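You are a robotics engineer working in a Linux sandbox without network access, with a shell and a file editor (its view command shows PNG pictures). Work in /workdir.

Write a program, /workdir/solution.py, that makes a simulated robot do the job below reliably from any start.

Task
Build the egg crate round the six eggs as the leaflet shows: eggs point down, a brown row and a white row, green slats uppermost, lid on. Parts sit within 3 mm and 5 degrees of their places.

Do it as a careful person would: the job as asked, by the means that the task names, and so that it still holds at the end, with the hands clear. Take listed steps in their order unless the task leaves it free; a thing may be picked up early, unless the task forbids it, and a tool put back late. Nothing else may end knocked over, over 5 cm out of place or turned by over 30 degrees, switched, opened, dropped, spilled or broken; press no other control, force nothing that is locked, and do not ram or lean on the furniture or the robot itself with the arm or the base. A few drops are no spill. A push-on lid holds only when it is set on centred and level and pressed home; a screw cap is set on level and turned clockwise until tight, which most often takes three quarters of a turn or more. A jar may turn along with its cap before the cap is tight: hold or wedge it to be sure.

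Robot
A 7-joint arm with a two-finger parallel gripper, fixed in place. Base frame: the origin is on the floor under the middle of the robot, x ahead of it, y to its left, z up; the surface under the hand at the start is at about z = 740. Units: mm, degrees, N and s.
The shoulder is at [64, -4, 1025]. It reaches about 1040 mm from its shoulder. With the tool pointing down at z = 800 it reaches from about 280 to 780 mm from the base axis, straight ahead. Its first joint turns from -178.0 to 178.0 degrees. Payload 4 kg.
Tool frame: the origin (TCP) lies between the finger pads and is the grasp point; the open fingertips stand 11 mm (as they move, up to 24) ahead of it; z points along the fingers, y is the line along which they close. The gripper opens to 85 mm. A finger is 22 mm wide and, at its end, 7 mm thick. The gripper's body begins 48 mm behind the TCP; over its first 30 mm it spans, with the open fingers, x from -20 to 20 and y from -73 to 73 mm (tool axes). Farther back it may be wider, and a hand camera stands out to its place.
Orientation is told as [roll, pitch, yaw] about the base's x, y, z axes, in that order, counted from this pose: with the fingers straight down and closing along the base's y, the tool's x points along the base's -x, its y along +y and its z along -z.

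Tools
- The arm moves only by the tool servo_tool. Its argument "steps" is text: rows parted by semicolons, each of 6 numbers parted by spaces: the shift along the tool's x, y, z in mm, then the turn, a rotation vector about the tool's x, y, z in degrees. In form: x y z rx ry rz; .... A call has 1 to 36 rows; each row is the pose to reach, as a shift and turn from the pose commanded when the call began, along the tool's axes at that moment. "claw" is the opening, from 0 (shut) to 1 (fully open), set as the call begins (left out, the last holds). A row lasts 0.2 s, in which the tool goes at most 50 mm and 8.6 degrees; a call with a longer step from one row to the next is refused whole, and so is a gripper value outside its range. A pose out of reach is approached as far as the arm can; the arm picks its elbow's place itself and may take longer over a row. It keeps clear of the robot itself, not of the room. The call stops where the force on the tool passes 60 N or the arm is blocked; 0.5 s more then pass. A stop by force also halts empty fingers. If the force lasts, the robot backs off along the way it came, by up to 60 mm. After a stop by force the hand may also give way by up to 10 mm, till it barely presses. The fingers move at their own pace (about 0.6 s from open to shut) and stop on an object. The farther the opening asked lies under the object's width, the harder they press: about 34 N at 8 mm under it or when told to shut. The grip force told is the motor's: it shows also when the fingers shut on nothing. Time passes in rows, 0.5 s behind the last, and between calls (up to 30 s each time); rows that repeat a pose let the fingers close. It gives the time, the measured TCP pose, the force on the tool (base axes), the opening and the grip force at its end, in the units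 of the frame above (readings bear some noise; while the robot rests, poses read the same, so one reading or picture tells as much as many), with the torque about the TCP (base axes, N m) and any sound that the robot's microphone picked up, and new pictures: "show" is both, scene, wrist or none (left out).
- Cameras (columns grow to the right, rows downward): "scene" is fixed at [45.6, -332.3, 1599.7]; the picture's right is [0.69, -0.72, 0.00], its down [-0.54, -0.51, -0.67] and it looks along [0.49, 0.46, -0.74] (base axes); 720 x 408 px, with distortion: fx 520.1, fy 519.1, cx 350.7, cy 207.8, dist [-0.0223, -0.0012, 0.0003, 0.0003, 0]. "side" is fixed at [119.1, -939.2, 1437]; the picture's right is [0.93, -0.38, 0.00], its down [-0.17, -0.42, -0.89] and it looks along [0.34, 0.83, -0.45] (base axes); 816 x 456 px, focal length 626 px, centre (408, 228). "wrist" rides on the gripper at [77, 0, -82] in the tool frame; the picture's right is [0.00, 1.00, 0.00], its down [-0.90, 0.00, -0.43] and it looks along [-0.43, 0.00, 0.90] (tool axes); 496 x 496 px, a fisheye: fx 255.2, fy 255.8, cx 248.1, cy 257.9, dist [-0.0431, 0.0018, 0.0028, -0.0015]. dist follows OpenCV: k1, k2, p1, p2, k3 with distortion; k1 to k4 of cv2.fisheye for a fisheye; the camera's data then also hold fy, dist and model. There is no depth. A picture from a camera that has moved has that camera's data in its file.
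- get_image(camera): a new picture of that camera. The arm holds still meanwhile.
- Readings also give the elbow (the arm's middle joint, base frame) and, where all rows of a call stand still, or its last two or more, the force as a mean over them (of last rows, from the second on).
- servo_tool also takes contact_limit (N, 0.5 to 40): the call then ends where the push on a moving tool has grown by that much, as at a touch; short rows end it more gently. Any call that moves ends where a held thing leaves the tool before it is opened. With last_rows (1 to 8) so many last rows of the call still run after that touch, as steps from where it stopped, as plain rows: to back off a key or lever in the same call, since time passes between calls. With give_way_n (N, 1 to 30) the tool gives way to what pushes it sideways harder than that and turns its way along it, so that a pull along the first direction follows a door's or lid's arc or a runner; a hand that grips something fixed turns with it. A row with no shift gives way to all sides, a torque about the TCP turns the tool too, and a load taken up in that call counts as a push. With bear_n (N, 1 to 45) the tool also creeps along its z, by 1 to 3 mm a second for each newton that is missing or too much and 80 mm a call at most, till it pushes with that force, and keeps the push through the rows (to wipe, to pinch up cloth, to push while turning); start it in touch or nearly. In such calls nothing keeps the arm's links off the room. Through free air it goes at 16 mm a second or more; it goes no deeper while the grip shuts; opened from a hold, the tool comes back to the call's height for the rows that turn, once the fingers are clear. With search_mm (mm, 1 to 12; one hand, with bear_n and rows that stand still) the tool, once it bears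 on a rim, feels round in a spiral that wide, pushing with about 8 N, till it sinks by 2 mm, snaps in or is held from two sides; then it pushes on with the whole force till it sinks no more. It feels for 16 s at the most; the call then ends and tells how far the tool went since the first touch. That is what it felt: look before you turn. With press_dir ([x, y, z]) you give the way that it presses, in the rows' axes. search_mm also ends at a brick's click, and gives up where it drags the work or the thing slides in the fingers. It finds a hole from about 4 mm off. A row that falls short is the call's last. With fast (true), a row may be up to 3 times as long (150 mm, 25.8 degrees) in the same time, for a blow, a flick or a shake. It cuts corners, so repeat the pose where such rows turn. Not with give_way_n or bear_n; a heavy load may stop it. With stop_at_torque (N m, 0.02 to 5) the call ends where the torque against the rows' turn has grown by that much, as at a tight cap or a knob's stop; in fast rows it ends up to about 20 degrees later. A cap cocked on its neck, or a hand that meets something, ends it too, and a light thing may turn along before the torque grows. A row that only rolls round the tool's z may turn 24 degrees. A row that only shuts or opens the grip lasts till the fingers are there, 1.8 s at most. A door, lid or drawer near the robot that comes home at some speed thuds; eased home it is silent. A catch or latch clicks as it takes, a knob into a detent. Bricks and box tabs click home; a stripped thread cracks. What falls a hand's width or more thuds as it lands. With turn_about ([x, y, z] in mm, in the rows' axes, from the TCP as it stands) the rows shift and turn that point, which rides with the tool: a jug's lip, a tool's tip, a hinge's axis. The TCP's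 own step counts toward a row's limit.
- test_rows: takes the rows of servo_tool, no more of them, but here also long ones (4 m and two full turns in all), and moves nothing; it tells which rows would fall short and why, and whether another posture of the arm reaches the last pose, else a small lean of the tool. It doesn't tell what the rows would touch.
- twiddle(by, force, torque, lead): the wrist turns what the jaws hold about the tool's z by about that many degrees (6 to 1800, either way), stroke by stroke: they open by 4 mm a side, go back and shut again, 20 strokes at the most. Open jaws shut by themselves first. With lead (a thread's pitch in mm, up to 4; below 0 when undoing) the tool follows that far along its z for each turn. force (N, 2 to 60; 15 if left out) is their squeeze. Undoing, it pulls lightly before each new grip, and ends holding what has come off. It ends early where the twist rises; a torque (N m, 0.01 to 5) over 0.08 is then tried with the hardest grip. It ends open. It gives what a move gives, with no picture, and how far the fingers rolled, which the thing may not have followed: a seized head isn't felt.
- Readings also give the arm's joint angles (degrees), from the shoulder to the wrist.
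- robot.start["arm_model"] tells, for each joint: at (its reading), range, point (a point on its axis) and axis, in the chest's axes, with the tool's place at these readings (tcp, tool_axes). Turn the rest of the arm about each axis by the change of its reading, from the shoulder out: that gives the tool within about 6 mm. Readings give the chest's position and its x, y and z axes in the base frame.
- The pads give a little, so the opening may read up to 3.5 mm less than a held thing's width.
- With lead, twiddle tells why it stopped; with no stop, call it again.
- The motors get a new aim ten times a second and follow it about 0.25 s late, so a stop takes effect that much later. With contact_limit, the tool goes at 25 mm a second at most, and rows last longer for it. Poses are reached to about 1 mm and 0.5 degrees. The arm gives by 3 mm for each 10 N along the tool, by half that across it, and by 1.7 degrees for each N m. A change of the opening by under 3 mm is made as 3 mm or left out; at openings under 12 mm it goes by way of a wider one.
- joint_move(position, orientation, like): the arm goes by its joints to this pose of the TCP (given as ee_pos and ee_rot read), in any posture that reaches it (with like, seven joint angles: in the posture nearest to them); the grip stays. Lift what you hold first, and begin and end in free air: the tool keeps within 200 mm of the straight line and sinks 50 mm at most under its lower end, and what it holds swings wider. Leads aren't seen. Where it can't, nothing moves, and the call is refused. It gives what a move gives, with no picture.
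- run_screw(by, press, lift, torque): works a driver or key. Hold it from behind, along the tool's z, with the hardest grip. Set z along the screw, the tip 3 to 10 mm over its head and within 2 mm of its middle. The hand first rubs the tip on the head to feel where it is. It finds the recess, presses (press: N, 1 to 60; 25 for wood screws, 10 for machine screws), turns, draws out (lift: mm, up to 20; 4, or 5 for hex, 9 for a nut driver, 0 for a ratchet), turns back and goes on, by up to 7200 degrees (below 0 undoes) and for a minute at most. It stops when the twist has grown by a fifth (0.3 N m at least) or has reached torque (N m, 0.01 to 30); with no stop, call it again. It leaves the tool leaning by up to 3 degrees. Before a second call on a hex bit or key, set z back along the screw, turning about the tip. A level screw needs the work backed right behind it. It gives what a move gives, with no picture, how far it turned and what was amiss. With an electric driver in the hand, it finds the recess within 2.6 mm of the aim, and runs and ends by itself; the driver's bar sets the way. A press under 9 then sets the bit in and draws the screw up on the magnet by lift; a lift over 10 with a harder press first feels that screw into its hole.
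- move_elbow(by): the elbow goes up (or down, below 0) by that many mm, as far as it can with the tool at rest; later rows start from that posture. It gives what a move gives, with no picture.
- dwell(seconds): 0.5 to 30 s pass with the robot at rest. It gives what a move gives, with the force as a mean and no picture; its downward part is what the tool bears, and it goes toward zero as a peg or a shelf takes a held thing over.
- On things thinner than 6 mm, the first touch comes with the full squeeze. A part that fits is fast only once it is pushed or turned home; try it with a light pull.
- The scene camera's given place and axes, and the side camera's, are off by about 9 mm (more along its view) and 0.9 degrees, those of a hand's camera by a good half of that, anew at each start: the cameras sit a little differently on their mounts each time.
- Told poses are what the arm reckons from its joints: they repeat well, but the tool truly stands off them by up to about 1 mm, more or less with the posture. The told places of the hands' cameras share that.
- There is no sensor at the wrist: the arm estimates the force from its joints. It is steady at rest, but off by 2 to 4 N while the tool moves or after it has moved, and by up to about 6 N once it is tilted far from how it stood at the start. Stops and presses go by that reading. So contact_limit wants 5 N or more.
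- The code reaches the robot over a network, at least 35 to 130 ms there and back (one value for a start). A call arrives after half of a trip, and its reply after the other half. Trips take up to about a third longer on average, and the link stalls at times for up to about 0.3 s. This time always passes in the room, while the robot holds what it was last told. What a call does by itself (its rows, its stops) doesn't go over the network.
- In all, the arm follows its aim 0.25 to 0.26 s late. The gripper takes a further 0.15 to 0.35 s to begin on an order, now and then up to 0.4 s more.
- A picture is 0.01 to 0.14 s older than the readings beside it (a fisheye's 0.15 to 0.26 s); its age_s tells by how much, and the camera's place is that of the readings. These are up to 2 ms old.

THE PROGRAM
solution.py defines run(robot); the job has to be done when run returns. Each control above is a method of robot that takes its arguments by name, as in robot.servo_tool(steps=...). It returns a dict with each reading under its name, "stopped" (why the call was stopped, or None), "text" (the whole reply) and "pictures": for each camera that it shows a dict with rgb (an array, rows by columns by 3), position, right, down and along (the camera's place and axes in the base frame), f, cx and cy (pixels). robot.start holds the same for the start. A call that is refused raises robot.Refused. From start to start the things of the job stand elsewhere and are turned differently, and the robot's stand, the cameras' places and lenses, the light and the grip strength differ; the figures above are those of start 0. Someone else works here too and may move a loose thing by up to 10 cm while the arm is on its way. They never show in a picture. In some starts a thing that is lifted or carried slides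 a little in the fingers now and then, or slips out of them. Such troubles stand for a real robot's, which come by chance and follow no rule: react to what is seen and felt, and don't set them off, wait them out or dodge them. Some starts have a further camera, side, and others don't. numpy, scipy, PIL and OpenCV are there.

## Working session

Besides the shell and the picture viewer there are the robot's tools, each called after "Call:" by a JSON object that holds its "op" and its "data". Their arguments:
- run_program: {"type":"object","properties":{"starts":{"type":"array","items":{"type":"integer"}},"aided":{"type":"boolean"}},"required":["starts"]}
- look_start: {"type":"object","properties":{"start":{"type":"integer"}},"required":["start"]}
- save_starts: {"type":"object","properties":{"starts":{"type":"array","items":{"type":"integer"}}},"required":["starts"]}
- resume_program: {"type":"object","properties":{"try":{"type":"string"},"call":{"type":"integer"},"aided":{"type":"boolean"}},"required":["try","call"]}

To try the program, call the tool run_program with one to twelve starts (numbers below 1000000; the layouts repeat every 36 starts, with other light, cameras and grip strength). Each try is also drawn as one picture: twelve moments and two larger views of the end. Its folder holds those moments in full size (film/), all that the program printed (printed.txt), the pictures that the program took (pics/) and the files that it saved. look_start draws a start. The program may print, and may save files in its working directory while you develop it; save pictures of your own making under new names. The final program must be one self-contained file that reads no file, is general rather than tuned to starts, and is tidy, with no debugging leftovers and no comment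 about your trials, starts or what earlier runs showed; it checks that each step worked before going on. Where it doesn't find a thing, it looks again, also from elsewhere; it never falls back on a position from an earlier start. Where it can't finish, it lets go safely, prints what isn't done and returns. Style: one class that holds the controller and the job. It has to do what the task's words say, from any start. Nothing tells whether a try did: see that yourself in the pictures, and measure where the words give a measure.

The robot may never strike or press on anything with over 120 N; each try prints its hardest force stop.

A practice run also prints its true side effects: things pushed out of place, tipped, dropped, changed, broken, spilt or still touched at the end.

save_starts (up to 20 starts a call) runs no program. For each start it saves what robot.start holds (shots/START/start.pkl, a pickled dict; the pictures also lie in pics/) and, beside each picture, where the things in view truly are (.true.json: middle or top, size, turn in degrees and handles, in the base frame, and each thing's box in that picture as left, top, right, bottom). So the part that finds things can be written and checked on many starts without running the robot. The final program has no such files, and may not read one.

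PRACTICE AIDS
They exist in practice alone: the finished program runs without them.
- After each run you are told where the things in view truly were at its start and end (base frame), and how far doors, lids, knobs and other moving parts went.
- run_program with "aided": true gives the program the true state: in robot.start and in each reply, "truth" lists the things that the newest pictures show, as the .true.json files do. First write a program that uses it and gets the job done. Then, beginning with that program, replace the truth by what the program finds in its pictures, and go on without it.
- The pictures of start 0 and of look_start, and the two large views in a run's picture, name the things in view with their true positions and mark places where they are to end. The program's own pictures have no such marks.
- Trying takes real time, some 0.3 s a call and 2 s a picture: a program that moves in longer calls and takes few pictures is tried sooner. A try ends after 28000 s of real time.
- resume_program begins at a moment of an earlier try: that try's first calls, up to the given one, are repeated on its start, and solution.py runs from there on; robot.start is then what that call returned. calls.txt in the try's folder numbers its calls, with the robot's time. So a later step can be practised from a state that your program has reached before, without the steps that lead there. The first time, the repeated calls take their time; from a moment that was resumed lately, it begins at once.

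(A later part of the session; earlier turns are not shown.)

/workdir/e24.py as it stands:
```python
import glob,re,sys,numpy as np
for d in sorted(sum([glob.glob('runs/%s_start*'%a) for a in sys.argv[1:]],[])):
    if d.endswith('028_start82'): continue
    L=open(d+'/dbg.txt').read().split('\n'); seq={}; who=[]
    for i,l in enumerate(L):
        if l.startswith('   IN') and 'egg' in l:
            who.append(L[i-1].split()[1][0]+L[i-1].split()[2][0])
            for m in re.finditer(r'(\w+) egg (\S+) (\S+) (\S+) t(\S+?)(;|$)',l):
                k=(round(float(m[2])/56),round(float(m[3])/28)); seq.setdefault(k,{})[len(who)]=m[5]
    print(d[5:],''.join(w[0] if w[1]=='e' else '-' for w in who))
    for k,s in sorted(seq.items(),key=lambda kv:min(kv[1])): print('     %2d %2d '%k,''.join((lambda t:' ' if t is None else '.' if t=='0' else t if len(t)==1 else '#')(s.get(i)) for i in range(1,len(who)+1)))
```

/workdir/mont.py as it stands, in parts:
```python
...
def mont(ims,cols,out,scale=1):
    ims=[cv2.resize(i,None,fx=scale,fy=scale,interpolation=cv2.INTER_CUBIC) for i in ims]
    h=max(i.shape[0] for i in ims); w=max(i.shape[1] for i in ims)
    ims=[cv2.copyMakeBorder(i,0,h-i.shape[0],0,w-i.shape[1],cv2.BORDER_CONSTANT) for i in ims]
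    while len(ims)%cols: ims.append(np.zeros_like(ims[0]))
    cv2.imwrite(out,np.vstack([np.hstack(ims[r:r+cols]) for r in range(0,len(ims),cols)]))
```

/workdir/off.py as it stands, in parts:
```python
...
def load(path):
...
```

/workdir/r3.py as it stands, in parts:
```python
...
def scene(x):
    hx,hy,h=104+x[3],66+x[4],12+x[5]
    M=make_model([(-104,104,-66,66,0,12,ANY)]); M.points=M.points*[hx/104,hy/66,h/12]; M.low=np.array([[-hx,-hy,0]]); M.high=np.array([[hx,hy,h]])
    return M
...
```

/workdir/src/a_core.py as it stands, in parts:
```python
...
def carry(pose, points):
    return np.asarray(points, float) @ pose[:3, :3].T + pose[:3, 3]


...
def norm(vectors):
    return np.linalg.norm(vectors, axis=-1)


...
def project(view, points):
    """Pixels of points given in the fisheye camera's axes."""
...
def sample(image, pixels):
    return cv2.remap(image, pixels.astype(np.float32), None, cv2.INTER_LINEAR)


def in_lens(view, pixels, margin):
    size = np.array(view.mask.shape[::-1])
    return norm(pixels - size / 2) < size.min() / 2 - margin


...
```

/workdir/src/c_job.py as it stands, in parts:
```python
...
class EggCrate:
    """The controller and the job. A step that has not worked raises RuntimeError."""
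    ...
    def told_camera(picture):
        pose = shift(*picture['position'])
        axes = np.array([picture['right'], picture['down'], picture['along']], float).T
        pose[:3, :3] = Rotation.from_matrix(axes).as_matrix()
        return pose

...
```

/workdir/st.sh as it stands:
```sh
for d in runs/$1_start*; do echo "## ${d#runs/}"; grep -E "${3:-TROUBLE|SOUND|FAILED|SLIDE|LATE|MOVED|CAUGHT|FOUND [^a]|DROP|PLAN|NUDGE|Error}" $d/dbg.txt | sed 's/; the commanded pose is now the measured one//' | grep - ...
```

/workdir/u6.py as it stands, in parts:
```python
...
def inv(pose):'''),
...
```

Call:
{"op": "run_program", "data": {"starts": [144,145,147,148,153,155,156,162,164,167], "aided": true}}

```text
start 144: the program ran to its end; ended at 435 s after 223 calls; force stops 0; side effects: ec egg4 is still touched; picture: runs/039_start144/film.png
truly, at the start (base frame, mm): egg crate frame middle [651.0, 237.0, 786.0], turned -87.0 degrees; long slat middle [541.0, 463.0, 763.0], turned -88.0 degrees; short slat middle [548.0, 37.0, 763.0], turned -86.0 degrees; long slat middle [585.0, 464.0, 763.0], turned -88.0 degrees; short slat middle [592.0, 41.0, 763.0], turned -86.0 degrees; long slat middle [629.0, 465.0, 763.0], turned -88.0 degrees; short slat middle [636.0, 44.0, 763.0], turned -86.0 degrees; long slat middle [673.0, 466.0, 763.0], turned -88.0 degrees; short slat middle [680.0, 47.0, 763.0], turned -86.0 degrees; long divider middle [717.0, 467.0, 762.0], turned -88.0 degrees; cross divider middle [724.0, 50.0, 762.0], turned -86.0 degrees; cross divider middle [768.0, 53.0, 762.0], turned -86.0 degrees; brown egg middle [502.0, -155.0, 776.0], turned -61.0 degrees; brown egg middle [568.0, -117.0, 776.0], turned -61.0 degrees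; brown egg middle [635.0, -80.0, 776.0], turned -61.0 degrees; white egg middle [540.0, -221.0, 776.0], turned -61.0 degrees
truly, at the end (base frame, mm): egg crate frame middle [650.0, 238.0, 786.0], turned -88.0 degrees; long slat middle [541.0, 463.0, 763.0], turned -88.0 degrees; short slat middle [549.0, 37.0, 763.0], turned -86.0 degrees; long slat middle [585.0, 464.0, 763.0], turned -88.0 degrees; short slat middle [593.0, 40.0, 763.0], turned -86.0 degrees; long slat middle [629.0, 465.0, 763.0], turned -88.0 degrees; short slat middle [637.0, 44.0, 763.0], turned -86.0 degrees; long slat middle [673.0, 466.0, 763.0], turned -88.0 degrees; short slat middle [681.0, 47.0, 763.0], turned -86.0 degrees; long divider middle [651.0, 238.0, 760.0], turned -88.0 degrees; cross divider middle [650.0, 266.0, 760.0], turned -178.0 degrees; cross divider middle [652.0, 210.0, 760.0], turned -178.0 degrees; brown egg middle [620.0, 293.0, 776.0], turned 98.0 degrees; brown egg middle [622.0, 237.0, 776.0], turned -91.0 degrees; brown egg middle [625.0, 181.0, 775.0], turned 172.0 degrees; white egg middle [676.0, 295.0, 775.0], turned 17.0 degrees
The white egg: it has slipped out of the fingers.
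Trying again, since the arm stopped in row 28: the arm was blocked (hand on something outside); the commanded pose is now the measured one.
Trying again, since the arm stopped in row 18: the arm was blocked (hand on something outside); the commanded pose is now the measured one.
Trying again, since the arm stopped in row 18: the arm was blocked (hand on something outside); the commanded pose is now the measured one.
Trying again, since the arm stopped in row 18: the arm was blocked (hand on something outside); the commanded pose is now the measured one.
Stopped: the arm stopped in row 18: the arm was blocked (hand on something outside); the commanded pose is now the measured one. Not set in: white egg, white egg, long plain slat, long plain slat, short plain slat, short plain slat, long green slat, long green slat, short green slat, short green slat, lid.
The hand could not be cleared: the arm stopped in row 18: the arm was blocked (hand on something outside); the commanded pose is now the measured one.

start 145: the program ran to its end; ended at 1006 s after 515 calls; force stops 0; side effects: none; picture: runs/039_start145/film.png
truly, at the start (base frame, mm): egg crate frame middle [610.0, 238.0, 786.0], turned -96.0 degrees; long slat middle [575.0, 456.0, 763.0], turned -83.0 degrees; short slat middle [505.0, 52.0, 763.0], turned -98.0 degrees; long slat middle [618.0, 461.0, 763.0], turned -83.0 degrees; short slat middle [549.0, 46.0, 763.0], turned -98.0 degrees; long slat middle [662.0, 466.0, 763.0], turned -83.0 degrees; short slat middle [592.0, 40.0, 763.0], turned -98.0 degrees; long slat middle [706.0, 472.0, 763.0], turned -83.0 degrees; short slat middle [636.0, 35.0, 763.0], turned -98.0 degrees; long divider middle [749.0, 477.0, 762.0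], turned -83.0 degrees; cross divider middle [679.0, 29.0, 762.0], turned -98.0 degrees; cross divider middle [723.0, 23.0, 762.0], turned -98.0 degrees; brown egg middle [611.0, -119.0, 776.0], turned -85.0 degrees; brown egg middle [687.0, -113.0, 776.0], turned -85.0 degrees; brown egg middle [762.0, -107.0, 776.0], turned -85.0 degrees; white egg middle [617.0, -195.0, 776.0], turned -85.0 degrees
truly, at the end (base frame, mm): egg crate frame middle [613.0, 245.0, 786.0], turned -97.0 degrees; long slat middle [672.0, 237.0, 773.0], turned -97.0 degrees; short slat middle [624.0, 332.0, 773.0], turned 172.0 degrees; long slat middle [553.0, 253.0, 773.0], turned -97.0 degrees; short slat middle [602.0, 158.0, 773.0], turned 173.0 degrees; long slat middle [673.0, 238.0, 803.0], turned -97.0 degrees; short slat middle [624.0, 333.0, 803.0], turned 173.0 degrees; long slat middle [554.0, 253.0, 803.0], turned -97.0 degrees; short slat middle [602.0, 158.0, 803.0], turned 172.0 degrees; long divider middle [613.0, 244.0, 760.0], turned -97.0 degrees; cross divider middle [617.0, 273.0, 760.0], turned 172.0 degrees; cross divider middle [609.0, 217.0, 760.0], turned 173.0 degrees; brown egg middle [585.0, 249.0, 775.0], turned -112.0 degrees; brown egg middle [578.0, 193.0, 776.0], turned 141.0 degrees; brown egg middle [592.0, 304.0, 775.0], turned 38.0 degrees; white egg middle [648.0, 297.0, 775.0], turned -22.0 degrees
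The short green slat: it does not go down.
The crate is built and its lid is on.

start 147: the program ran to its end; ended at 879 s after 471 calls; force stops 0; side effects: none; picture: runs/039_start147/film.png
truly, at the start (base frame, mm): egg crate frame middle [655.0, 249.0, 786.0], turned -115.0 degrees; long slat middle [477.0, 475.0, 763.0], turned -89.0 degrees; short slat middle [508.0, 44.0, 763.0], turned -92.0 degrees; long slat middle [521.0, 476.0, 763.0], turned -89.0 degrees; short slat middle [552.0, 42.0, 763.0], turned -92.0 degrees; long slat middle [565.0, 477.0, 763.0], turned -89.0 degrees; short slat middle [596.0, 40.0, 763.0], turned -92.0 degrees; long slat middle [609.0, 478.0, 763.0], turned -89.0 degrees; short slat middle [640.0, 38.0, 763.0], turned -92.0 degrees; long divider middle [653.0, 479.0, 762.0], turned -89.0 degrees; cross divider middle [684.0, 36.0, 762.0], turned -92.0 degrees; cross divider middle [728.0, 34.0, 762.0], turned -92.0 degrees; brown egg middle [642.0, -106.0, 776.0], turned -81.0 degrees; brown egg middle [717.0, -94.0, 776.0], turned -81.0 degrees; brown egg middle [792.0, -82.0, 776.0], turned -81.0 degrees; white egg middle [654.0, -181.0, 776.0], turned -81.0 degrees
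truly, at the end (base frame, mm): egg crate frame middle [656.0, 253.0, 786.0], turned -114.0 degrees; long slat middle [710.0, 228.0, 773.0], turned -113.0 degrees; short slat middle [691.0, 333.0, 773.0], turned 156.0 degrees; long slat middle [600.0, 277.0, 773.0], turned -114.0 degrees; short slat middle [620.0, 172.0, 773.0], turned 156.0 degrees; long slat middle [710.0, 229.0, 803.0], turned -114.0 degrees; short slat middle [691.0, 333.0, 803.0], turned 156.0 degrees; long slat middle [601.0, 276.0, 803.0], turned -113.0 degrees; short slat middle [621.0, 172.0, 803.0], turned 156.0 degrees; long divider middle [656.0, 253.0, 760.0], turned -114.0 degrees; cross divider middle [667.0, 278.0, 760.0], turned 156.0 degrees; cross divider middle [645.0, 227.0, 760.0], turned 156.0 degrees; brown egg middle [652.0, 315.0, 775.0], turned 51.0 degrees; brown egg middle [607.0, 212.0, 775.0], turned 141.0 degrees; brown egg middle [630.0, 264.0, 775.0], turned -39.0 degrees; white egg middle [704.0, 293.0, 775.0], turned -39.0 degrees
The crate is built and its lid is on.

start 148: the program ran to its end; ended at 839 s after 443 calls; force stops 0; side effects: none; picture: runs/039_start148/film.png
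truly, at the start (base frame, mm): egg crate frame middle [639.0, 242.0, 786.0], turned -90.0 degrees; long slat middle [486.0, 478.0, 763.0], turned -94.0 degrees; short slat middle [562.0, 24.0, 763.0], turned -88.0 degrees; long slat middle [530.0, 475.0, 763.0], turned -94.0 degrees; short slat middle [606.0, 25.0, 763.0], turned -88.0 degrees; long slat middle [573.0, 471.0, 763.0], turned -94.0 degrees; short slat middle [650.0, 26.0, 763.0], turned -88.0 degrees; long slat middle [617.0, 468.0, 763.0], turned -94.0 degrees; short slat middle [694.0, 27.0, 763.0], turned -88.0 degrees; long divider middle [661.0, 465.0, 762.0], turned -94.0 degrees; cross divider middle [738.0, 29.0, 762.0], turned -88.0 degrees; cross divider middle [782.0, 30.0, 762.0], turned -88.0 degrees; brown egg middle [508.0, -141.0, 776.0], turned -74.0 degrees; brown egg middle [581.0, -120.0, 776.0], turned -74.0 degrees; brown egg middle [654.0, -99.0, 776.0], turned -74.0 degrees; white egg middle [529.0, -214.0, 776.0], turned -74.0 degrees
truly, at the end (base frame, mm): egg crate frame middle [640.0, 246.0, 786.0], turned -91.0 degrees; long slat middle [700.0, 245.0, 773.0], turned -91.0 degrees; short slat middle [641.0, 334.0, 773.0], turned 180.0 degrees; long slat middle [580.0, 247.0, 773.0], turned -91.0 degrees; short slat middle [639.0, 158.0, 773.0], turned 179.0 degrees; long slat middle [700.0, 246.0, 803.0], turned -91.0 degrees; short slat middle [641.0, 334.0, 803.0], turned 179.0 degrees; long slat middle [580.0, 247.0, 803.0], turned -90.0 degrees; short slat middle [639.0, 158.0, 803.0], turned 179.0 degrees; long divider middle [640.0, 246.0, 760.0], turned -91.0 degrees; cross divider middle [640.0, 274.0, 760.0], turned 179.0 degrees; cross divider middle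 [640.0, 218.0, 760.0], turned 179.0 degrees; brown egg middle [612.0, 247.0, 775.0], turned -106.0 degrees; brown egg middle [611.0, 191.0, 775.0], turned 164.0 degrees; brown egg middle [612.0, 303.0, 775.0], turned 74.0 degrees; white egg middle [668.0, 302.0, 775.0], turned -16.0 degrees
The crate is built and its lid is on.

start 153: the program ran to its end; ended at 849 s after 448 calls; force stops 0; side effects: none; picture: runs/039_start153/film.png
truly, at the start (base frame, mm): egg crate frame middle [631.0, 241.0, 786.0], turned -86.0 degrees; long slat middle [503.0, 485.0, 763.0], turned -94.0 degrees; short slat middle [529.0, 48.0, 763.0], turned -89.0 degrees; long slat middle [547.0, 482.0, 763.0], turned -94.0 degrees; short slat middle [573.0, 49.0, 763.0], turned -89.0 degrees; long slat middle [591.0, 479.0, 763.0], turned -94.0 degrees; short slat middle [617.0, 50.0, 763.0], turned -89.0 degrees; long slat middle [635.0, 476.0, 763.0], turned -94.0 degrees; short slat middle [661.0, 50.0, 763.0], turned -89.0 degrees; long divider middle [679.0, 473.0, 762.0], turned -94.0 degrees; cross divider middle [705.0, 51.0, 762.0], turned -89.0 degrees; cross divider middle [749.0, 52.0, 762.0], turned -89.0 degrees; brown egg middle [508.0, -146.0, 776.0], turned -61.0 degrees; brown egg middle [575.0, -109.0, 776.0], turned -61.0 degrees; brown egg middle [641.0, -72.0, 776.0], turned -61.0 degrees; white egg middle [546.0, -213.0, 776.0], turned -61.0 degrees
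truly, at the end (base frame, mm): egg crate frame middle [636.0, 248.0, 786.0], turned -85.0 degrees; long slat middle [696.0, 253.0, 773.0], turned -85.0 degrees; short slat middle [628.0, 335.0, 773.0], turned -175.0 degrees; long slat middle [576.0, 242.0, 773.0], turned -85.0 degrees; short slat middle [644.0, 160.0, 773.0], turned -175.0 degrees; long slat middle [696.0, 253.0, 803.0], turned -85.0 degrees; short slat middle [627.0, 335.0, 803.0], turned -174.0 degrees; long slat middle [576.0, 242.0, 803.0], turned -85.0 degrees; short slat middle [644.0, 160.0, 803.0], turned -175.0 degrees; long divider middle [636.0, 248.0, 760.0], turned -85.0 degrees; cross divider middle [633.0, 276.0, 760.0], turned -175.0 degrees; cross divider middle [638.0, 220.0, 760.0], turned -175.0 degrees; brown egg middle [603.0, 301.0, 775.0], turned 110.0 degrees; brown egg middle [608.0, 245.0, 775.0], turned -100.0 degrees; brown egg middle [613.0, 189.0, 775.0], turned 170.0 degrees; white egg middle [658.0, 306.0, 775.0], turned 20.0 degrees
The crate is built and its lid is on.

start 155: the program ran to its end; ended at 841 s after 432 calls; force stops 0; side effects: none; picture: runs/039_start155/film.png
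truly, at the start (base frame, mm): egg crate frame middle [648.0, 235.0, 786.0], turned -103.0 degrees; long slat middle [543.0, 461.0, 763.0], turned -85.0 degrees; short slat middle [540.0, 45.0, 763.0], turned -90.0 degrees; long slat middle [586.0, 465.0, 763.0], turned -85.0 degrees; short slat middle [584.0, 45.0, 763.0], turned -90.0 degrees; long slat middle [630.0, 469.0, 763.0], turned -85.0 degrees; short slat middle [628.0, 45.0, 763.0], turned -90.0 degrees; long slat middle [674.0, 473.0, 763.0], turned -85.0 degrees; short slat middle [672.0, 45.0, 763.0], turned -90.0 degrees; long divider middle [718.0, 477.0, 762.0], turned -85.0 degrees; cross divider middle [716.0, 45.0, 762.0], turned -90.0 degrees; cross divider middle [760.0, 45.0, 762.0], turned -90.0 degrees; brown egg middle [445.0, -126.0, 776.0], turned -68.0 degrees; brown egg middle [515.0, -98.0, 776.0], turned -68.0 degrees; brown egg middle [586.0, -70.0, 776.0], turned -68.0 degrees; white egg middle [473.0, -197.0, 776.0], turned -68.0 degrees
truly, at the end (base frame, mm): egg crate frame middle [651.0, 238.0, 786.0], turned -103.0 degrees; long slat middle [710.0, 223.0, 773.0], turned -103.0 degrees; short slat middle [672.0, 324.0, 773.0], turned 167.0 degrees; long slat middle [593.0, 252.0, 773.0], turned -103.0 degrees; short slat middle [631.0, 153.0, 773.0], turned 167.0 degrees; long slat middle [710.0, 223.0, 803.0], turned -104.0 degrees; short slat middle [672.0, 323.0, 803.0], turned 167.0 degrees; long slat middle [593.0, 252.0, 803.0], turned -103.0 degrees; short slat middle [631.0, 152.0, 803.0], turned 167.0 degrees; long divider middle [652.0, 238.0, 760.0], turned -104.0 degrees; cross divider middle [658.0, 265.0, 760.0], turned 166.0 degrees; cross divider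 middle [645.0, 210.0, 760.0], turned 166.0 degrees; brown egg middle [637.0, 299.0, 775.0], turned 62.0 degrees; brown egg middle [624.0, 244.0, 775.0], turned -118.0 degrees; brown egg middle [611.0, 190.0, 775.0], turned 152.0 degrees; white egg middle [692.0, 286.0, 775.0], turned 2.0 degrees
The crate is built and its lid is on.

start 156: the program ran to its end; ended at 1079 s after 541 calls; force stops 0; side effects: none; picture: runs/039_start156/film.png
truly, at the start (base frame, mm): egg crate frame middle [631.0, 231.0, 786.0], turned -83.0 degrees; long slat middle [593.0, 451.0, 763.0], turned -85.0 degrees; short slat middle [494.0, 9.0, 763.0], turned -85.0 degrees; long slat middle [637.0, 455.0, 763.0], turned -85.0 degrees; short slat middle [538.0, 13.0, 763.0], turned -85.0 degrees; long slat middle [681.0, 460.0, 763.0], turned -85.0 degrees; short slat middle [582.0, 17.0, 763.0], turned -85.0 degrees; long slat middle [725.0, 464.0, 763.0], turned -85.0 degrees; short slat middle [625.0, 21.0, 763.0], turned -85.0 degrees; long divider middle [769.0, 468.0, 762.0], turned -85.0 degrees; cross divider middle [669.0, 25.0, 762.0], turned -85.0 degrees; cross divider middle [713.0, 29.0, 762.0], turned -85.0 degrees; brown egg middle [545.0, -115.0, 776.0], turned -92.0 degrees; brown egg middle [621.0, -117.0, 776.0], turned -92.0 degrees; brown egg middle [697.0, -120.0, 776.0], turned -92.0 degrees; white egg middle [542.0, -191.0, 776.0], turned -92.0 degrees
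truly, at the end (base frame, mm): egg crate frame middle [635.0, 234.0, 786.0], turned -84.0 degrees; long slat middle [694.0, 240.0, 773.0], turned -84.0 degrees; short slat middle [626.0, 321.0, 773.0], turned -174.0 degrees; long slat middle [575.0, 227.0, 773.0], turned -84.0 degrees; short slat middle [643.0, 146.0, 773.0], turned -174.0 degrees; long slat middle [695.0, 240.0, 803.0], turned -84.0 degrees; short slat middle [626.0, 321.0, 803.0], turned -174.0 degrees; long slat middle [575.0, 227.0, 803.0], turned -84.0 degrees; short slat middle [643.0, 146.0, 803.0], turned -175.0 degrees; long divider middle [635.0, 234.0, 760.0], turned -84.0 degrees; cross divider middle [632.0, 262.0, 760.0], turned -174.0 degrees; cross divider middle [638.0, 206.0, 760.0], turned -175.0 degrees; brown egg middle [612.0, 175.0, 775.0], turned 141.0 degrees; brown egg middle [601.0, 287.0, 775.0], turned 51.0 degrees; brown egg middle [607.0, 231.0, 775.0], turned -129.0 degrees; white egg middle [663.0, 236.0, 775.0], turned -99.0 degrees
The crate is built and its lid is on.

start 162: the program ran to its end; ended at 864 s after 451 calls; force stops 0; side effects: none; picture: runs/039_start162/film.png
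truly, at the start (base frame, mm): egg crate frame middle [625.0, 229.0, 786.0], turned -95.0 degrees; long slat middle [442.0, 456.0, 763.0], turned -92.0 degrees; short slat middle [540.0, 45.0, 763.0], turned -90.0 degrees; long slat middle [486.0, 454.0, 763.0], turned -92.0 degrees; short slat middle [584.0, 45.0, 763.0], turned -90.0 degrees; long slat middle [530.0, 453.0, 763.0], turned -92.0 degrees; short slat middle [628.0, 45.0, 763.0], turned -90.0 degrees; long slat middle [574.0, 452.0, 763.0], turned -92.0 degrees; short slat middle [672.0, 45.0, 763.0], turned -90.0 degrees; long divider middle [618.0, 450.0, 762.0], turned -92.0 degrees; cross divider middle [716.0, 45.0, 762.0], turned -90.0 degrees; cross divider middle [760.0, 45.0, 762.0], turned -90.0 degrees; brown egg middle [507.0, -103.0, 776.0], turned -81.0 degrees; brown egg middle [582.0, -91.0, 776.0], turned -81.0 degrees; brown egg middle [657.0, -78.0, 776.0], turned -81.0 degrees; white egg middle [519.0, -178.0, 776.0], turned -81.0 degrees
truly, at the end (base frame, mm): egg crate frame middle [626.0, 235.0, 786.0], turned -97.0 degrees; long slat middle [686.0, 228.0, 773.0], turned -96.0 degrees; short slat middle [636.0, 323.0, 773.0], turned 173.0 degrees; long slat middle [567.0, 242.0, 773.0], turned -96.0 degrees; short slat middle [616.0, 148.0, 773.0], turned 173.0 degrees; long slat middle [686.0, 228.0, 803.0], turned -97.0 degrees; short slat middle [636.0, 323.0, 803.0], turned 173.0 degrees; long slat middle [567.0, 242.0, 803.0], turned -96.0 degrees; short slat middle [616.0, 148.0, 803.0], turned 173.0 degrees; long divider middle [627.0, 235.0, 760.0], turned -97.0 degrees; cross divider middle [629.0, 263.0, 760.0], turned 173.0 degrees; cross divider middle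 [623.0, 207.0, 760.0], turned 173.0 degrees; brown egg middle [605.0, 294.0, 775.0], turned 68.0 degrees; brown egg middle [598.0, 238.0, 775.0], turned -112.0 degrees; brown egg middle [592.0, 183.0, 775.0], turned 158.0 degrees; white egg middle [660.0, 288.0, 775.0], turned -22.0 degrees
The crate is built and its lid is on.

start 164: the program ran to its end; ended at 879 s after 459 calls; force stops 0; side effects: none; picture: runs/039_start164/film.png
truly, at the start (base frame, mm): egg crate frame middle [634.0, 238.0, 786.0], turned -102.0 degrees; long slat middle [569.0, 460.0, 763.0], turned -89.0 degrees; short slat middle [540.0, 45.0, 763.0], turned -90.0 degrees; long slat middle [613.0, 460.0, 763.0], turned -89.0 degrees; short slat middle [584.0, 45.0, 763.0], turned -90.0 degrees; long slat middle [657.0, 461.0, 763.0], turned -89.0 degrees; short slat middle [628.0, 45.0, 763.0], turned -90.0 degrees; long slat middle [701.0, 462.0, 763.0], turned -89.0 degrees; short slat middle [672.0, 45.0, 763.0], turned -90.0 degrees; long divider middle [745.0, 462.0, 762.0], turned -89.0 degrees; cross divider middle [716.0, 45.0, 762.0], turned -90.0 degrees; cross divider middle [760.0, 45.0, 762.0], turned -90.0 degrees; brown egg middle [540.0, -76.0, 776.0], turned -109.0 degrees; brown egg middle [611.0, -101.0, 776.0], turned -109.0 degrees; brown egg middle [683.0, -127.0, 776.0], turned -109.0 degrees; white egg middle [514.0, -148.0, 776.0], turned -109.0 degrees
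truly, at the end (base frame, mm): egg crate frame middle [637.0, 244.0, 786.0], turned -103.0 degrees; long slat middle [695.0, 230.0, 773.0], turned -103.0 degrees; short slat middle [657.0, 330.0, 773.0], turned 167.0 degrees; long slat middle [579.0, 257.0, 773.0], turned -103.0 degrees; short slat middle [617.0, 158.0, 773.0], turned 167.0 degrees; long slat middle [696.0, 231.0, 803.0], turned -103.0 degrees; short slat middle [657.0, 330.0, 803.0], turned 167.0 degrees; long slat middle [579.0, 258.0, 803.0], turned -103.0 degrees; short slat middle [617.0, 159.0, 803.0], turned 167.0 degrees; long divider middle [638.0, 244.0, 760.0], turned -103.0 degrees; cross divider middle [644.0, 271.0, 760.0], turned 167.0 degrees; cross divider middle [631.0, 217.0, 760.0], turned 167.0 degrees; brown egg middle [623.0, 305.0, 775.0], turned 32.0 degrees; brown egg middle [610.0, 250.0, 775.0], turned -148.0 degrees; brown egg middle [597.0, 196.0, 775.0], turned 122.0 degrees; white egg middle [677.0, 292.0, 775.0], turned -58.0 degrees
The short plain slat: it has slipped out of the fingers.
The crate is built and its lid is on.

start 167: the program ran to its end; ended at 840 s after 450 calls; force stops 0; side effects: none; picture: runs/039_start167/film.png
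truly, at the start (base frame, mm): egg crate frame middle [615.0, 228.0, 786.0], turned -95.0 degrees; long slat middle [543.0, 477.0, 763.0], turned -88.0 degrees; short slat middle [535.0, 42.0, 763.0], turned -89.0 degrees; long slat middle [587.0, 478.0, 763.0], turned -88.0 degrees; short slat middle [579.0, 43.0, 763.0], turned -89.0 degrees; long slat middle [631.0, 479.0, 763.0], turned -88.0 degrees; short slat middle [623.0, 44.0, 763.0], turned -89.0 degrees; long slat middle [675.0, 481.0, 763.0], turned -88.0 degrees; short slat middle [667.0, 45.0, 763.0], turned -89.0 degrees; long divider middle [719.0, 482.0, 762.0], turned -88.0 degrees; cross divider middle [711.0, 46.0, 762.0], turned -89.0 degrees; cross divider middle [755.0, 46.0, 762.0], turned -89.0 degrees; brown egg middle [541.0, -176.0, 776.0], turned -54.0 degrees; brown egg middle [603.0, -131.0, 776.0], turned -54.0 degrees; brown egg middle [664.0, -86.0, 776.0], turned -54.0 degrees; white egg middle [586.0, -237.0, 776.0], turned -54.0 degrees
truly, at the end (base frame, mm): egg crate frame middle [618.0, 233.0, 786.0], turned -96.0 degrees; long slat middle [677.0, 226.0, 773.0], turned -96.0 degrees; short slat middle [627.0, 320.0, 773.0], turned 174.0 degrees; long slat middle [558.0, 239.0, 773.0], turned -96.0 degrees; short slat middle [608.0, 145.0, 773.0], turned 173.0 degrees; long slat middle [678.0, 226.0, 803.0], turned -96.0 degrees; short slat middle [627.0, 320.0, 803.0], turned 174.0 degrees; long slat middle [558.0, 239.0, 803.0], turned -96.0 degrees; short slat middle [608.0, 145.0, 803.0], turned 174.0 degrees; long divider middle [618.0, 232.0, 760.0], turned -96.0 degrees; cross divider middle [620.0, 261.0, 760.0], turned 174.0 degrees; cross divider middle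 [615.0, 204.0, 760.0], turned 174.0 degrees; brown egg middle [596.0, 291.0, 775.0], turned 99.0 degrees; brown egg middle [590.0, 236.0, 775.0], turned -81.0 degrees; brown egg middle [583.0, 180.0, 775.0], turned 159.0 degrees; white egg middle [652.0, 285.0, 775.0], turned 9.0 degrees
The crate is built and its lid is on.
```

```bash
cd /workdir; sh st.sh 039 170; python3 e24.py 039 | cut -c1-70
```

```text
## 039_start144
TROUBLE white egg it has slipped out of the fingers 321.3 [605.0, -183.4, 860.3]
FOUND white egg drop1 0.65/151 [581. -92. 781.] tilt 102 pitch -78 | err [ -43.8 -273.4    5.9] tilt 0 t 351.0
PLAN faces w 44/60 (yaw -143 tilt 40 cam -0.6 strain 0.87) -> (yaw -94 tilt 63 cam 0.9 strain 0.99) [ 606. -184.  749.] up [0. 0. 1.] t 358.1
TROUBLE again the arm stopped in row 28: the arm was blocked (hand on something outside)
TROUBLE again the arm stopped in row 18: the arm was blocked (hand on something outside)
LATE [-2.92 -0.64  0.56 -0.07  0.12  0.2 ] time_s: 410.5 | ee_pos: [608.1, -204.8, 869.0] | ee_rot: [31.0, 57.3, -66.6] | ft_force: [1.6, 1.3, -2.4] | torque: [-0.1, 0.07
FAILED the arm stopped in row 18: the arm was blocked (hand on something outside)
LATE [-1.6  -1.78  0.92  0.03  0.12  0.2 ] time_s: 422.3 | ee_pos: [608.0, -204.2, 869.4] | ee_rot: [30.7, 57.4, -66.8] | ft_force: [0.4, 0.6, -3.9] | torque: [0.19, 0.06
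## 039_start145
CAUGHT short green slat 17.92
CAUGHT short green slat 13.81
CAUGHT short green slat 13.92
TROUBLE short green slat it does not go down 780.1 [594.3, 158.2, 839.0]
## 039_start147
SLIDE lid (np.float64(-190.0), 0) [562.62 706.75 738.29] 160.03 20.0
## 039_start148
SLIDE lid (np.float64(-90.0), 10) [601.47 700.05 737.21] 171.92 20.0
## 039_start153
## 039_start155
## 039_start156
SLIDE long rack [-37.85  -3.35]
SLIDE lid (np.float64(-230.0), 10) [726.95 705.53 737.96] 171.72 35.0
MOVED lid 17.32 [502.62 710.68 737.49] 1036.0
## 039_start162
## 039_start164
TROUBLE short plain slat it has slipped out of the fingers 507.3 [541.1, 38.2, 822.7]
FOUND short plain slat drop1 0.89/526 [540.  44. 764.] tilt 0 pitch 0 | err [ 0.1 -0.1  0.8] tilt 0 t 527.3
## 039_start167
SLIDE lid (np.float64(-60.0), 10) [634.34 691.09 738.33] -179.57 20.0
039_start144 bbbww
     -1 -1  11111
      0 -1   1112
      1 -1    1..
     -1  1     11
039_start145 bbbwwwbbbbwww--------bbbbbwwwwbbbwww-
     -1 -1  ..112221111112443....................
      0 -1   .111111111111467899###..............
      1 -1    1111111111137889#######222222222222
     -1  1     ..................................
039_start147 bbbbwwwbbbbbbbwwww--------bbbwww-
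     -1 -1  .................................
      0 -1   11333333434.....................
      1 -1    5..............................
     -1  1      .............................
039_start148 bbbwwwbbbwwwwww--------bbbwww-
     -1 -1  ..............................
      0 -1   .............................
      1 -1    ............................
     -1  1     11444444...................
039_start153 bbbbbwwwbbbbwwww--------bbbwww-
     -1 -1  114566777......................
      0 -1   55............................
      1 -1      11.........................
     -1  1       ..........................
039_start155 bbbwwwbbbwww--------bbbwwwwbbbwww-
     -1 -1  ..................................
      0 -1   .................................
      1 -1    11..............................
     -1  1     .........777777777777..........
039_start156 bbbwwwwwwwbbbwwwwwwww--------bbbwwwwbbbwwwwbbbwww-
     -1 -1  ..................................................
      0 -1   .................................................
      1 -1    ................................................
      0  1      ..1113333333333......................111111111
039_start162 bbbbbbbbwwwbbbwww--------bbbwww-
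     -1 -1  ................................
      0 -1   231............................
      1 -1      935.........................
     -1  1          ........................
039_start164 bbbwwwbbbwwww--------bbbwww-
     -1 -1  ............................
      0 -1   ...........................
      1 -1    ..........................
     -1  1     .........................
039_start167 bbbbbwwwwbbbwwww--------bbbwww-
     -1 -1  ...............................
      0 -1   ..............................
      1 -1    52...........................
     -1  1       1.........................
```

```bash
cd /workdir && grep -vE "^  fit" runs/039_start144/dbg.txt | sed -n '/TROUBLE white egg it has/,$p' | cut -c1-190 | head -48
```

```text
TROUBLE white egg it has slipped out of the fingers 321.3 [605.0, -183.4, 860.3]
   after brown egg [620.0, 293.0, 776.0] 98.0 1
   after brown egg [622.0, 237.0, 776.0] -91.0 2
   after brown egg [625.0, 181.0, 775.0] 172.0 0
   after white egg [676.0, 295.0, 775.0] 17.0 1
move [ 605.05 -183.39  905.3 ] 162 err [-0.17  0.27 -0.7  -0.1  -0.   -0.  ] st 604 t 323.1
move [ 605.03 -183.41  960.01] 162 err [ 0.23 -0.19 -0.29  0.01  0.3   0.  ] st 625 t 324.3
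unwound [6.7, 15.9, -5.8, 91.8, 4.3, 62.5, -13.8]
move [566.32 201.8  978.4 ] -158 err [ 0.02 -0.45 -0.21  0.01  0.    0.04] st 502 t 329.7
move [ 503.42 -127.24  959.49] 164 err [-0.46  0.42 -0.28  0.14 -0.21 -0.04] st 421 t 333.2
move [ 435.66 -234.04  897.21] 163 err [ 0.05 -0.17  0.14  0.01 -0.38 -0.12] st 378 t 335.1
move [ 546.74 -153.5   901.69] 163 err [-0.15 -0.47 -0.15 -0.1  -0.02 -0.1 ] st 465 t 337.1
move [493.61 -21.69 901.73] 163 err [-0.02 -0.34 -0.8  -0.09 -0.02 -0.09] st 398 t 338.9
  blob [581.19 -88.84 778.  ] 0.85
move [ 392.79 -183.28  897.21] 168 err [-0.28  0.37  0.12 -0.21 -0.32  0.26] st 324 t 347.2
move [503.33 -93.9  897.13] 168 err [-0.02 -0.89 -0.29 -0.01 -0.27 -0.25] st 384 t 349.1
move [437.65  32.12 897.2 ] 168 err [ 0.26 -0.09 -0.64  0.06 -0.13 -0.12] st 323 t 351.0
FOUND white egg drop1 0.65/151 [581. -92. 781.] tilt 102 pitch -78 | err [ -43.8 -273.4    5.9] tilt 0 t 351.0
FOUND at None True
move [437.69  32.23 942.86] 168 err [ 0.19  0.15 -0.72  0.15 -0.01  0.  ] st 349 t 354.5
move [437.69  32.22 959.99] 168 err [-0.   -0.08 -0.41  0.32  0.09 -0.01] st 451 t 356.3
unwound [7.3, 16.2, -4.8, 91.3, 3.8, 63.1, -13.5]
PLAN faces w 44/60 (yaw -143 tilt 40 cam -0.6 strain 0.87) -> (yaw -94 tilt 63 cam 0.9 strain 0.99) [ 606. -184.  749.] up [0. 0. 1.] t 358.1
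move [520.63  80.3  960.01] 180 err [-0.22  0.5   0.11 -0.1   0.4  -0.1 ] st 527 t 359.5
move [604.84 -75.69 813.12] -143 err [ 0.33 -0.17 -0.51 -0.22  0.08 -0.06] st 705 t 364.2
move [598.57 -80.24 803.8 ] -143 err [-0.36  0.6  -0.75 -0.29  0.17 -0.05] st 699 t 365.3
gripped white egg 42.0 10.1 [-0.14  1.04 -0.68 -0.25  0.2  -0.06]
move [593.02 -85.64 839.79] -143 err [-0.24  0.6  -1.11 -0.04  0.04 -0.04] st 694 t 370.2
move [593.14 -85.65 960.  ] -143 err [-0.24  0.25 -0.5  -0.08  0.24 -0.16] st 593 t 372.8
STOPPED stopped in row 28: the arm was blocked (hand on something outside); the commanded pose is now the measured one [609.0, -203.3, 825.9] [0.6, 0.9, -2.6] 41.2 t 379.1
TROUBLE again the arm stopped in row 28: the arm was blocked (hand on something outside); the commanded pose is now the measured one
move [ 608.99 -203.32  870.91] -93 err [-1.73 -0.32  1.23 -0.05  0.09  0.24] st 682 t 380.9
move [ 609.04 -203.34  960.01] -93 err [-0.64  0.5   0.81  0.2   0.31  0.26] st 634 t 384.4
STOPPED stopped in row 18: the arm was blocked (hand on something outside); the commanded pose is now the measured one [607.0, -199.8, 836.2] [1.3, 0.8, -3.1] 41.2 t 389.5
TROUBLE again the arm stopped in row 18: the arm was blocked (hand on something outside); the commanded pose is now the measured one
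move [ 606.95 -199.84  881.18] -94 err [-0.05  0.56  0.    0.08  0.03 -0.05] st 676 t 391.3
move [ 607.05 -199.87  959.97] -94 err [-0.35 -0.33 -0.53  0.13 -0.09  0.03] st 631 t 394.9
STOPPED stopped in row 18: the arm was blocked (hand on something outside); the commanded pose is now the measured one [608.8, -204.0, 825.2] [1.5, 0.8, -2.2] 41.2 t 399.1
TROUBLE again the arm stopped in row 18: the arm was blocked (hand on something outside); the commanded pose is now the measured one
move [ 608.75 -204.06  870.17] -94 err [-1.88 -1.06  0.86  0.1   0.   -0.  ] st 680 t 400.9
move [ 608.65 -204.1   959.98] -94 err [ 0.17 -0.47  2.08  0.12  0.27 -0.17] st 634 t 404.5
STOPPED stopped in row 18: the arm was blocked (hand on something outside); the commanded pose is now the measured one [608.0, -203.9, 826.9] [1.2, 0.5, -2.3] 41.2 t 408.7
TROUBLE again the arm stopped in row 18: the arm was blocked (hand on something outside); the commanded pose is now the measured one
LATE [-2.92 -0.64  0.56 -0.07  0.12  0.2 ] time_s: 410.5 | ee_pos: [608.1, -204.8, 869.0] | ee_rot: [31.0, 57.3, -66.6] | ft_force: [1.6, 1.3, -2.4] | torque: [-0.1, 0.07, 0.19] | grip_width
move [ 607.98 -203.86  871.89] -93 err [-3.09 -0.7   0.65 -0.07  0.12  0.2 ] st 680 t 412.7
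move [ 607.97 -204.03  960.02] -93 err [-0.49 -0.24  2.42 -0.12 -0.12  0.09] st 634 t 416.3
STOPPED stopped in row 18: the arm was blocked (hand on something outside); the commanded pose is now the measured one [609.2, -204.3, 826.7] [0.2, 0.8, -2.3] 41.2 t 420.5
FAILED the arm stopped in row 18: the arm was blocked (hand on something outside); the commanded pose is now the measured one
```

View /workdir/runs/039_start144/film.png

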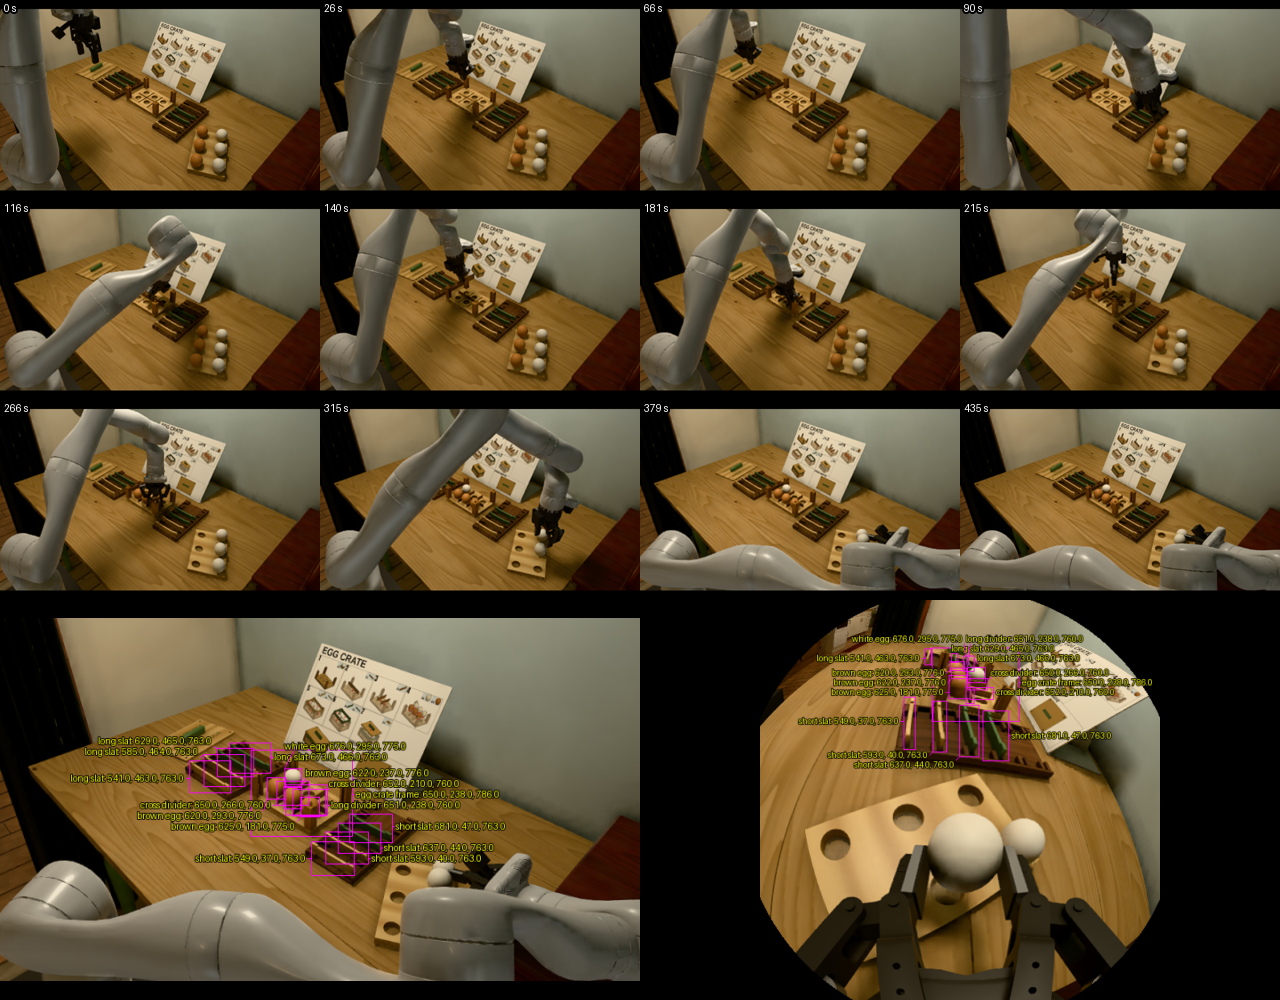

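```bash
cd /workdir && tail -22 runs/039_start144/calls.txt | cut -c1-220 | head -8; ls runs/039_start144/film runs/039_start144/pics | tail -22 | tr '\n' ' '; grep -m1 "LATE" runs/039_start144/dbg.txt | cut -c1-700; cat mont.py
```

```text
202 368.5 s servo_tool
203 370.2 s servo_tool
204 372.8 s servo_tool
205 379.1 s servo_tool
206 380.9 s servo_tool
207 384.4 s servo_tool
208 389.5 s servo_tool
209 391.3 s servo_tool
199_wrist.json 199_wrist.png 204_scene.json 204_scene.png 210_wrist.json 210_wrist.png 212_wrist.json 212_wrist.png 214_wrist.json 214_wrist.png 216_wrist.json 216_wrist.png 219_wrist.json 219_wrist.png 221_wrist.json 221_wrist.png 223_wrist.json 223_wrist.png 225_wrist.json 225_wrist.png 232_wrist.json 232_wrist.png LATE [-2.92 -0.64  0.56 -0.07  0.12  0.2 ] time_s: 410.5 | ee_pos: [608.1, -204.8, 869.0] | ee_rot: [31.0, 57.3, -66.6] | ft_force: [1.6, 1.3, -2.4] | torque: [-0.1, 0.07, 0.19] | grip_width: 41.2 | grasp_force: 8.0 | joint angles: [-56.5, 78.3, -43.9, 43.5, -13.3, 92.5, 132.2] | elbow: [281.1, -347.2, 1113.9] | joints allow a turn about the tool's z of: [320.0, -50.0] | the wrist leant on something, up to 10 N | chest position: [0.1, 0.2, 1024.6] | chest axes: [[1.0, 0.0, 0.0], [0.0, 1.0, 0.0], [0.0, 0.0, 1.0]] | hardest press of base, trunk or arm so far: 70 N | stops so far: 4
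import sys,pickle,cv2,numpy as np
def mont(ims,cols,out,scale=1):
    ims=[cv2.resize(i,None,fx=scale,fy=scale,interpolation=cv2.INTER_CUBIC) for i in ims]
    h=max(i.shape[0] for i in ims); w=max(i.shape[1] for i in ims)
    ims=[cv2.copyMakeBorder(i,0,h-i.shape[0],0,w-i.shape[1],cv2.BORDER_CONSTANT) for i in ims]
    while len(ims)%cols: ims.append(np.zeros_like(ims[0]))
    cv2.imwrite(out,np.vstack([np.hstack(ims[r:r+cols]) for r in range(0,len(ims),cols)]))
```

View /workdir/start0/pics/000_side.png

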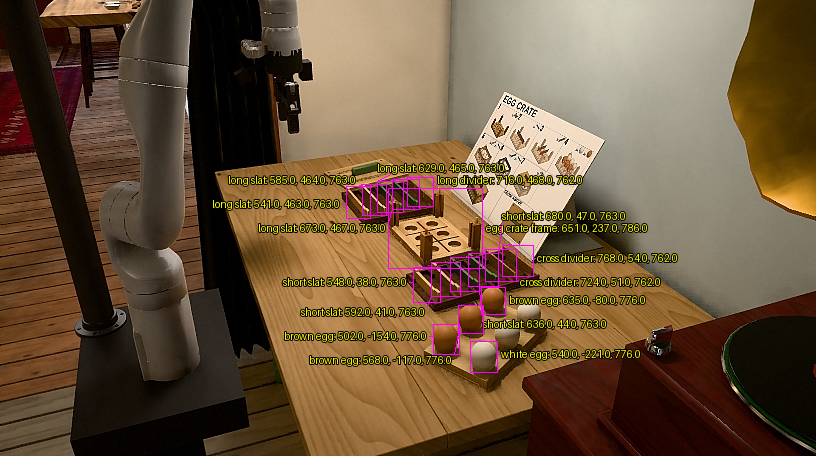

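```bash
cd /workdir && ls shots | tr '\n' ' '; python3 - <<'E'
import glob,cv2
from mont import mont
P=sorted(glob.glob('shots/*/pics/*scene.png'),key=lambda p:int(p.split('/')[1]))
P=[p for p in P if int(p.split('/')[1])%36<24]
print(len(P))
mont([cv2.imread(p) for p in P[:20]],4,'v/m.png',0.45)
E
```

```text
0 1 10 11 12 13 14 15 16 17 18 19 2 20 21 22 23 3 4 5 6 7 8 9 24
```

View /workdir/v/m.png

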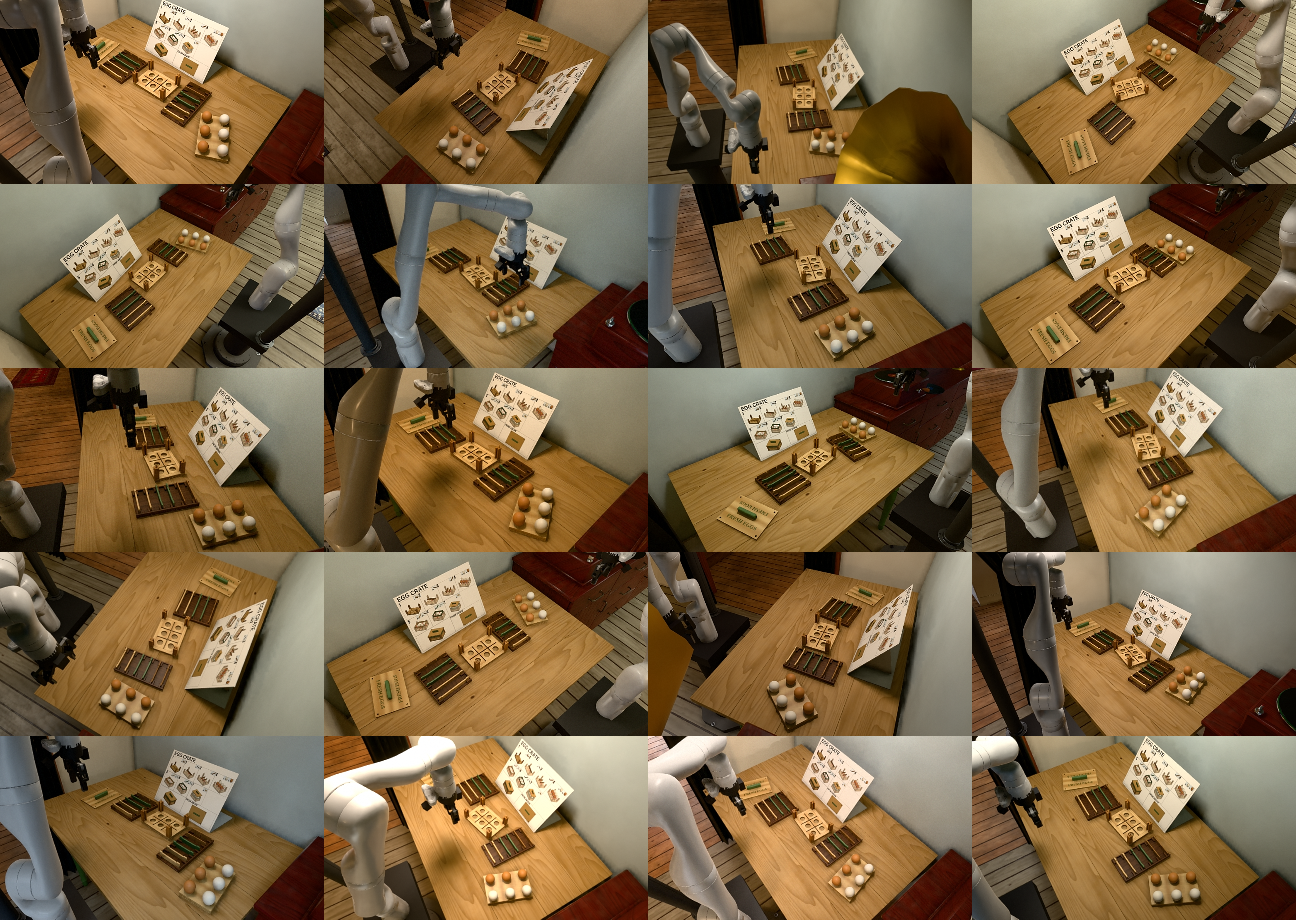

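```bash
cd /workdir && cat > e36.py <<'E'
from off import *
import json
ims=[]
for d in ['039_start144','039_start145','039_start147','039_start155','038_start130','038_start122']:
    X,Y=np.meshgrid(np.arange(1100,100,-3.),np.arange(1050,-650,-3.),indexing='ij')
    acc=np.zeros(X.shape+(3,)); w=np.zeros(X.shape)+1e-9
    for f in sorted(glob.glob('runs/%s/pics/*wrist.png'%d))[1:4]:
        c=json.load(open(f[:-3]+'json')); im=cv2.imread(f).astype(np.float32)
        v=Record(mask=np.ones((496,496),np.uint8),dist=np.array(c['dist']),focal=np.array([c['f'],c['fy']]),centre=np.array([c['cx'],c['cy']]))
        L=carry(inv(EggCrate.told_camera(c)),np.dstack([X,Y,X*0+740])); p=project(v,L); k=in_lens(v,p,6)*norm(L)**-12*1e30
        acc+=sample(im,p)*k[...,None]; w+=k
    im=np.clip(1.4*acc/w[...,None],0,255).astype(np.uint8)
    for y in range(-600,1001,100):
        u=int((1050-y)/3); cv2.line(im,(u,0),(u,333),(255,255,0),1); cv2.putText(im,str(y//100),(u+2,12),0,0.4,(0,255,255))
    ims.append(im)
mont(ims,2,'v/m.png')
E
python3 e36.py
```

```text
(no output)
```

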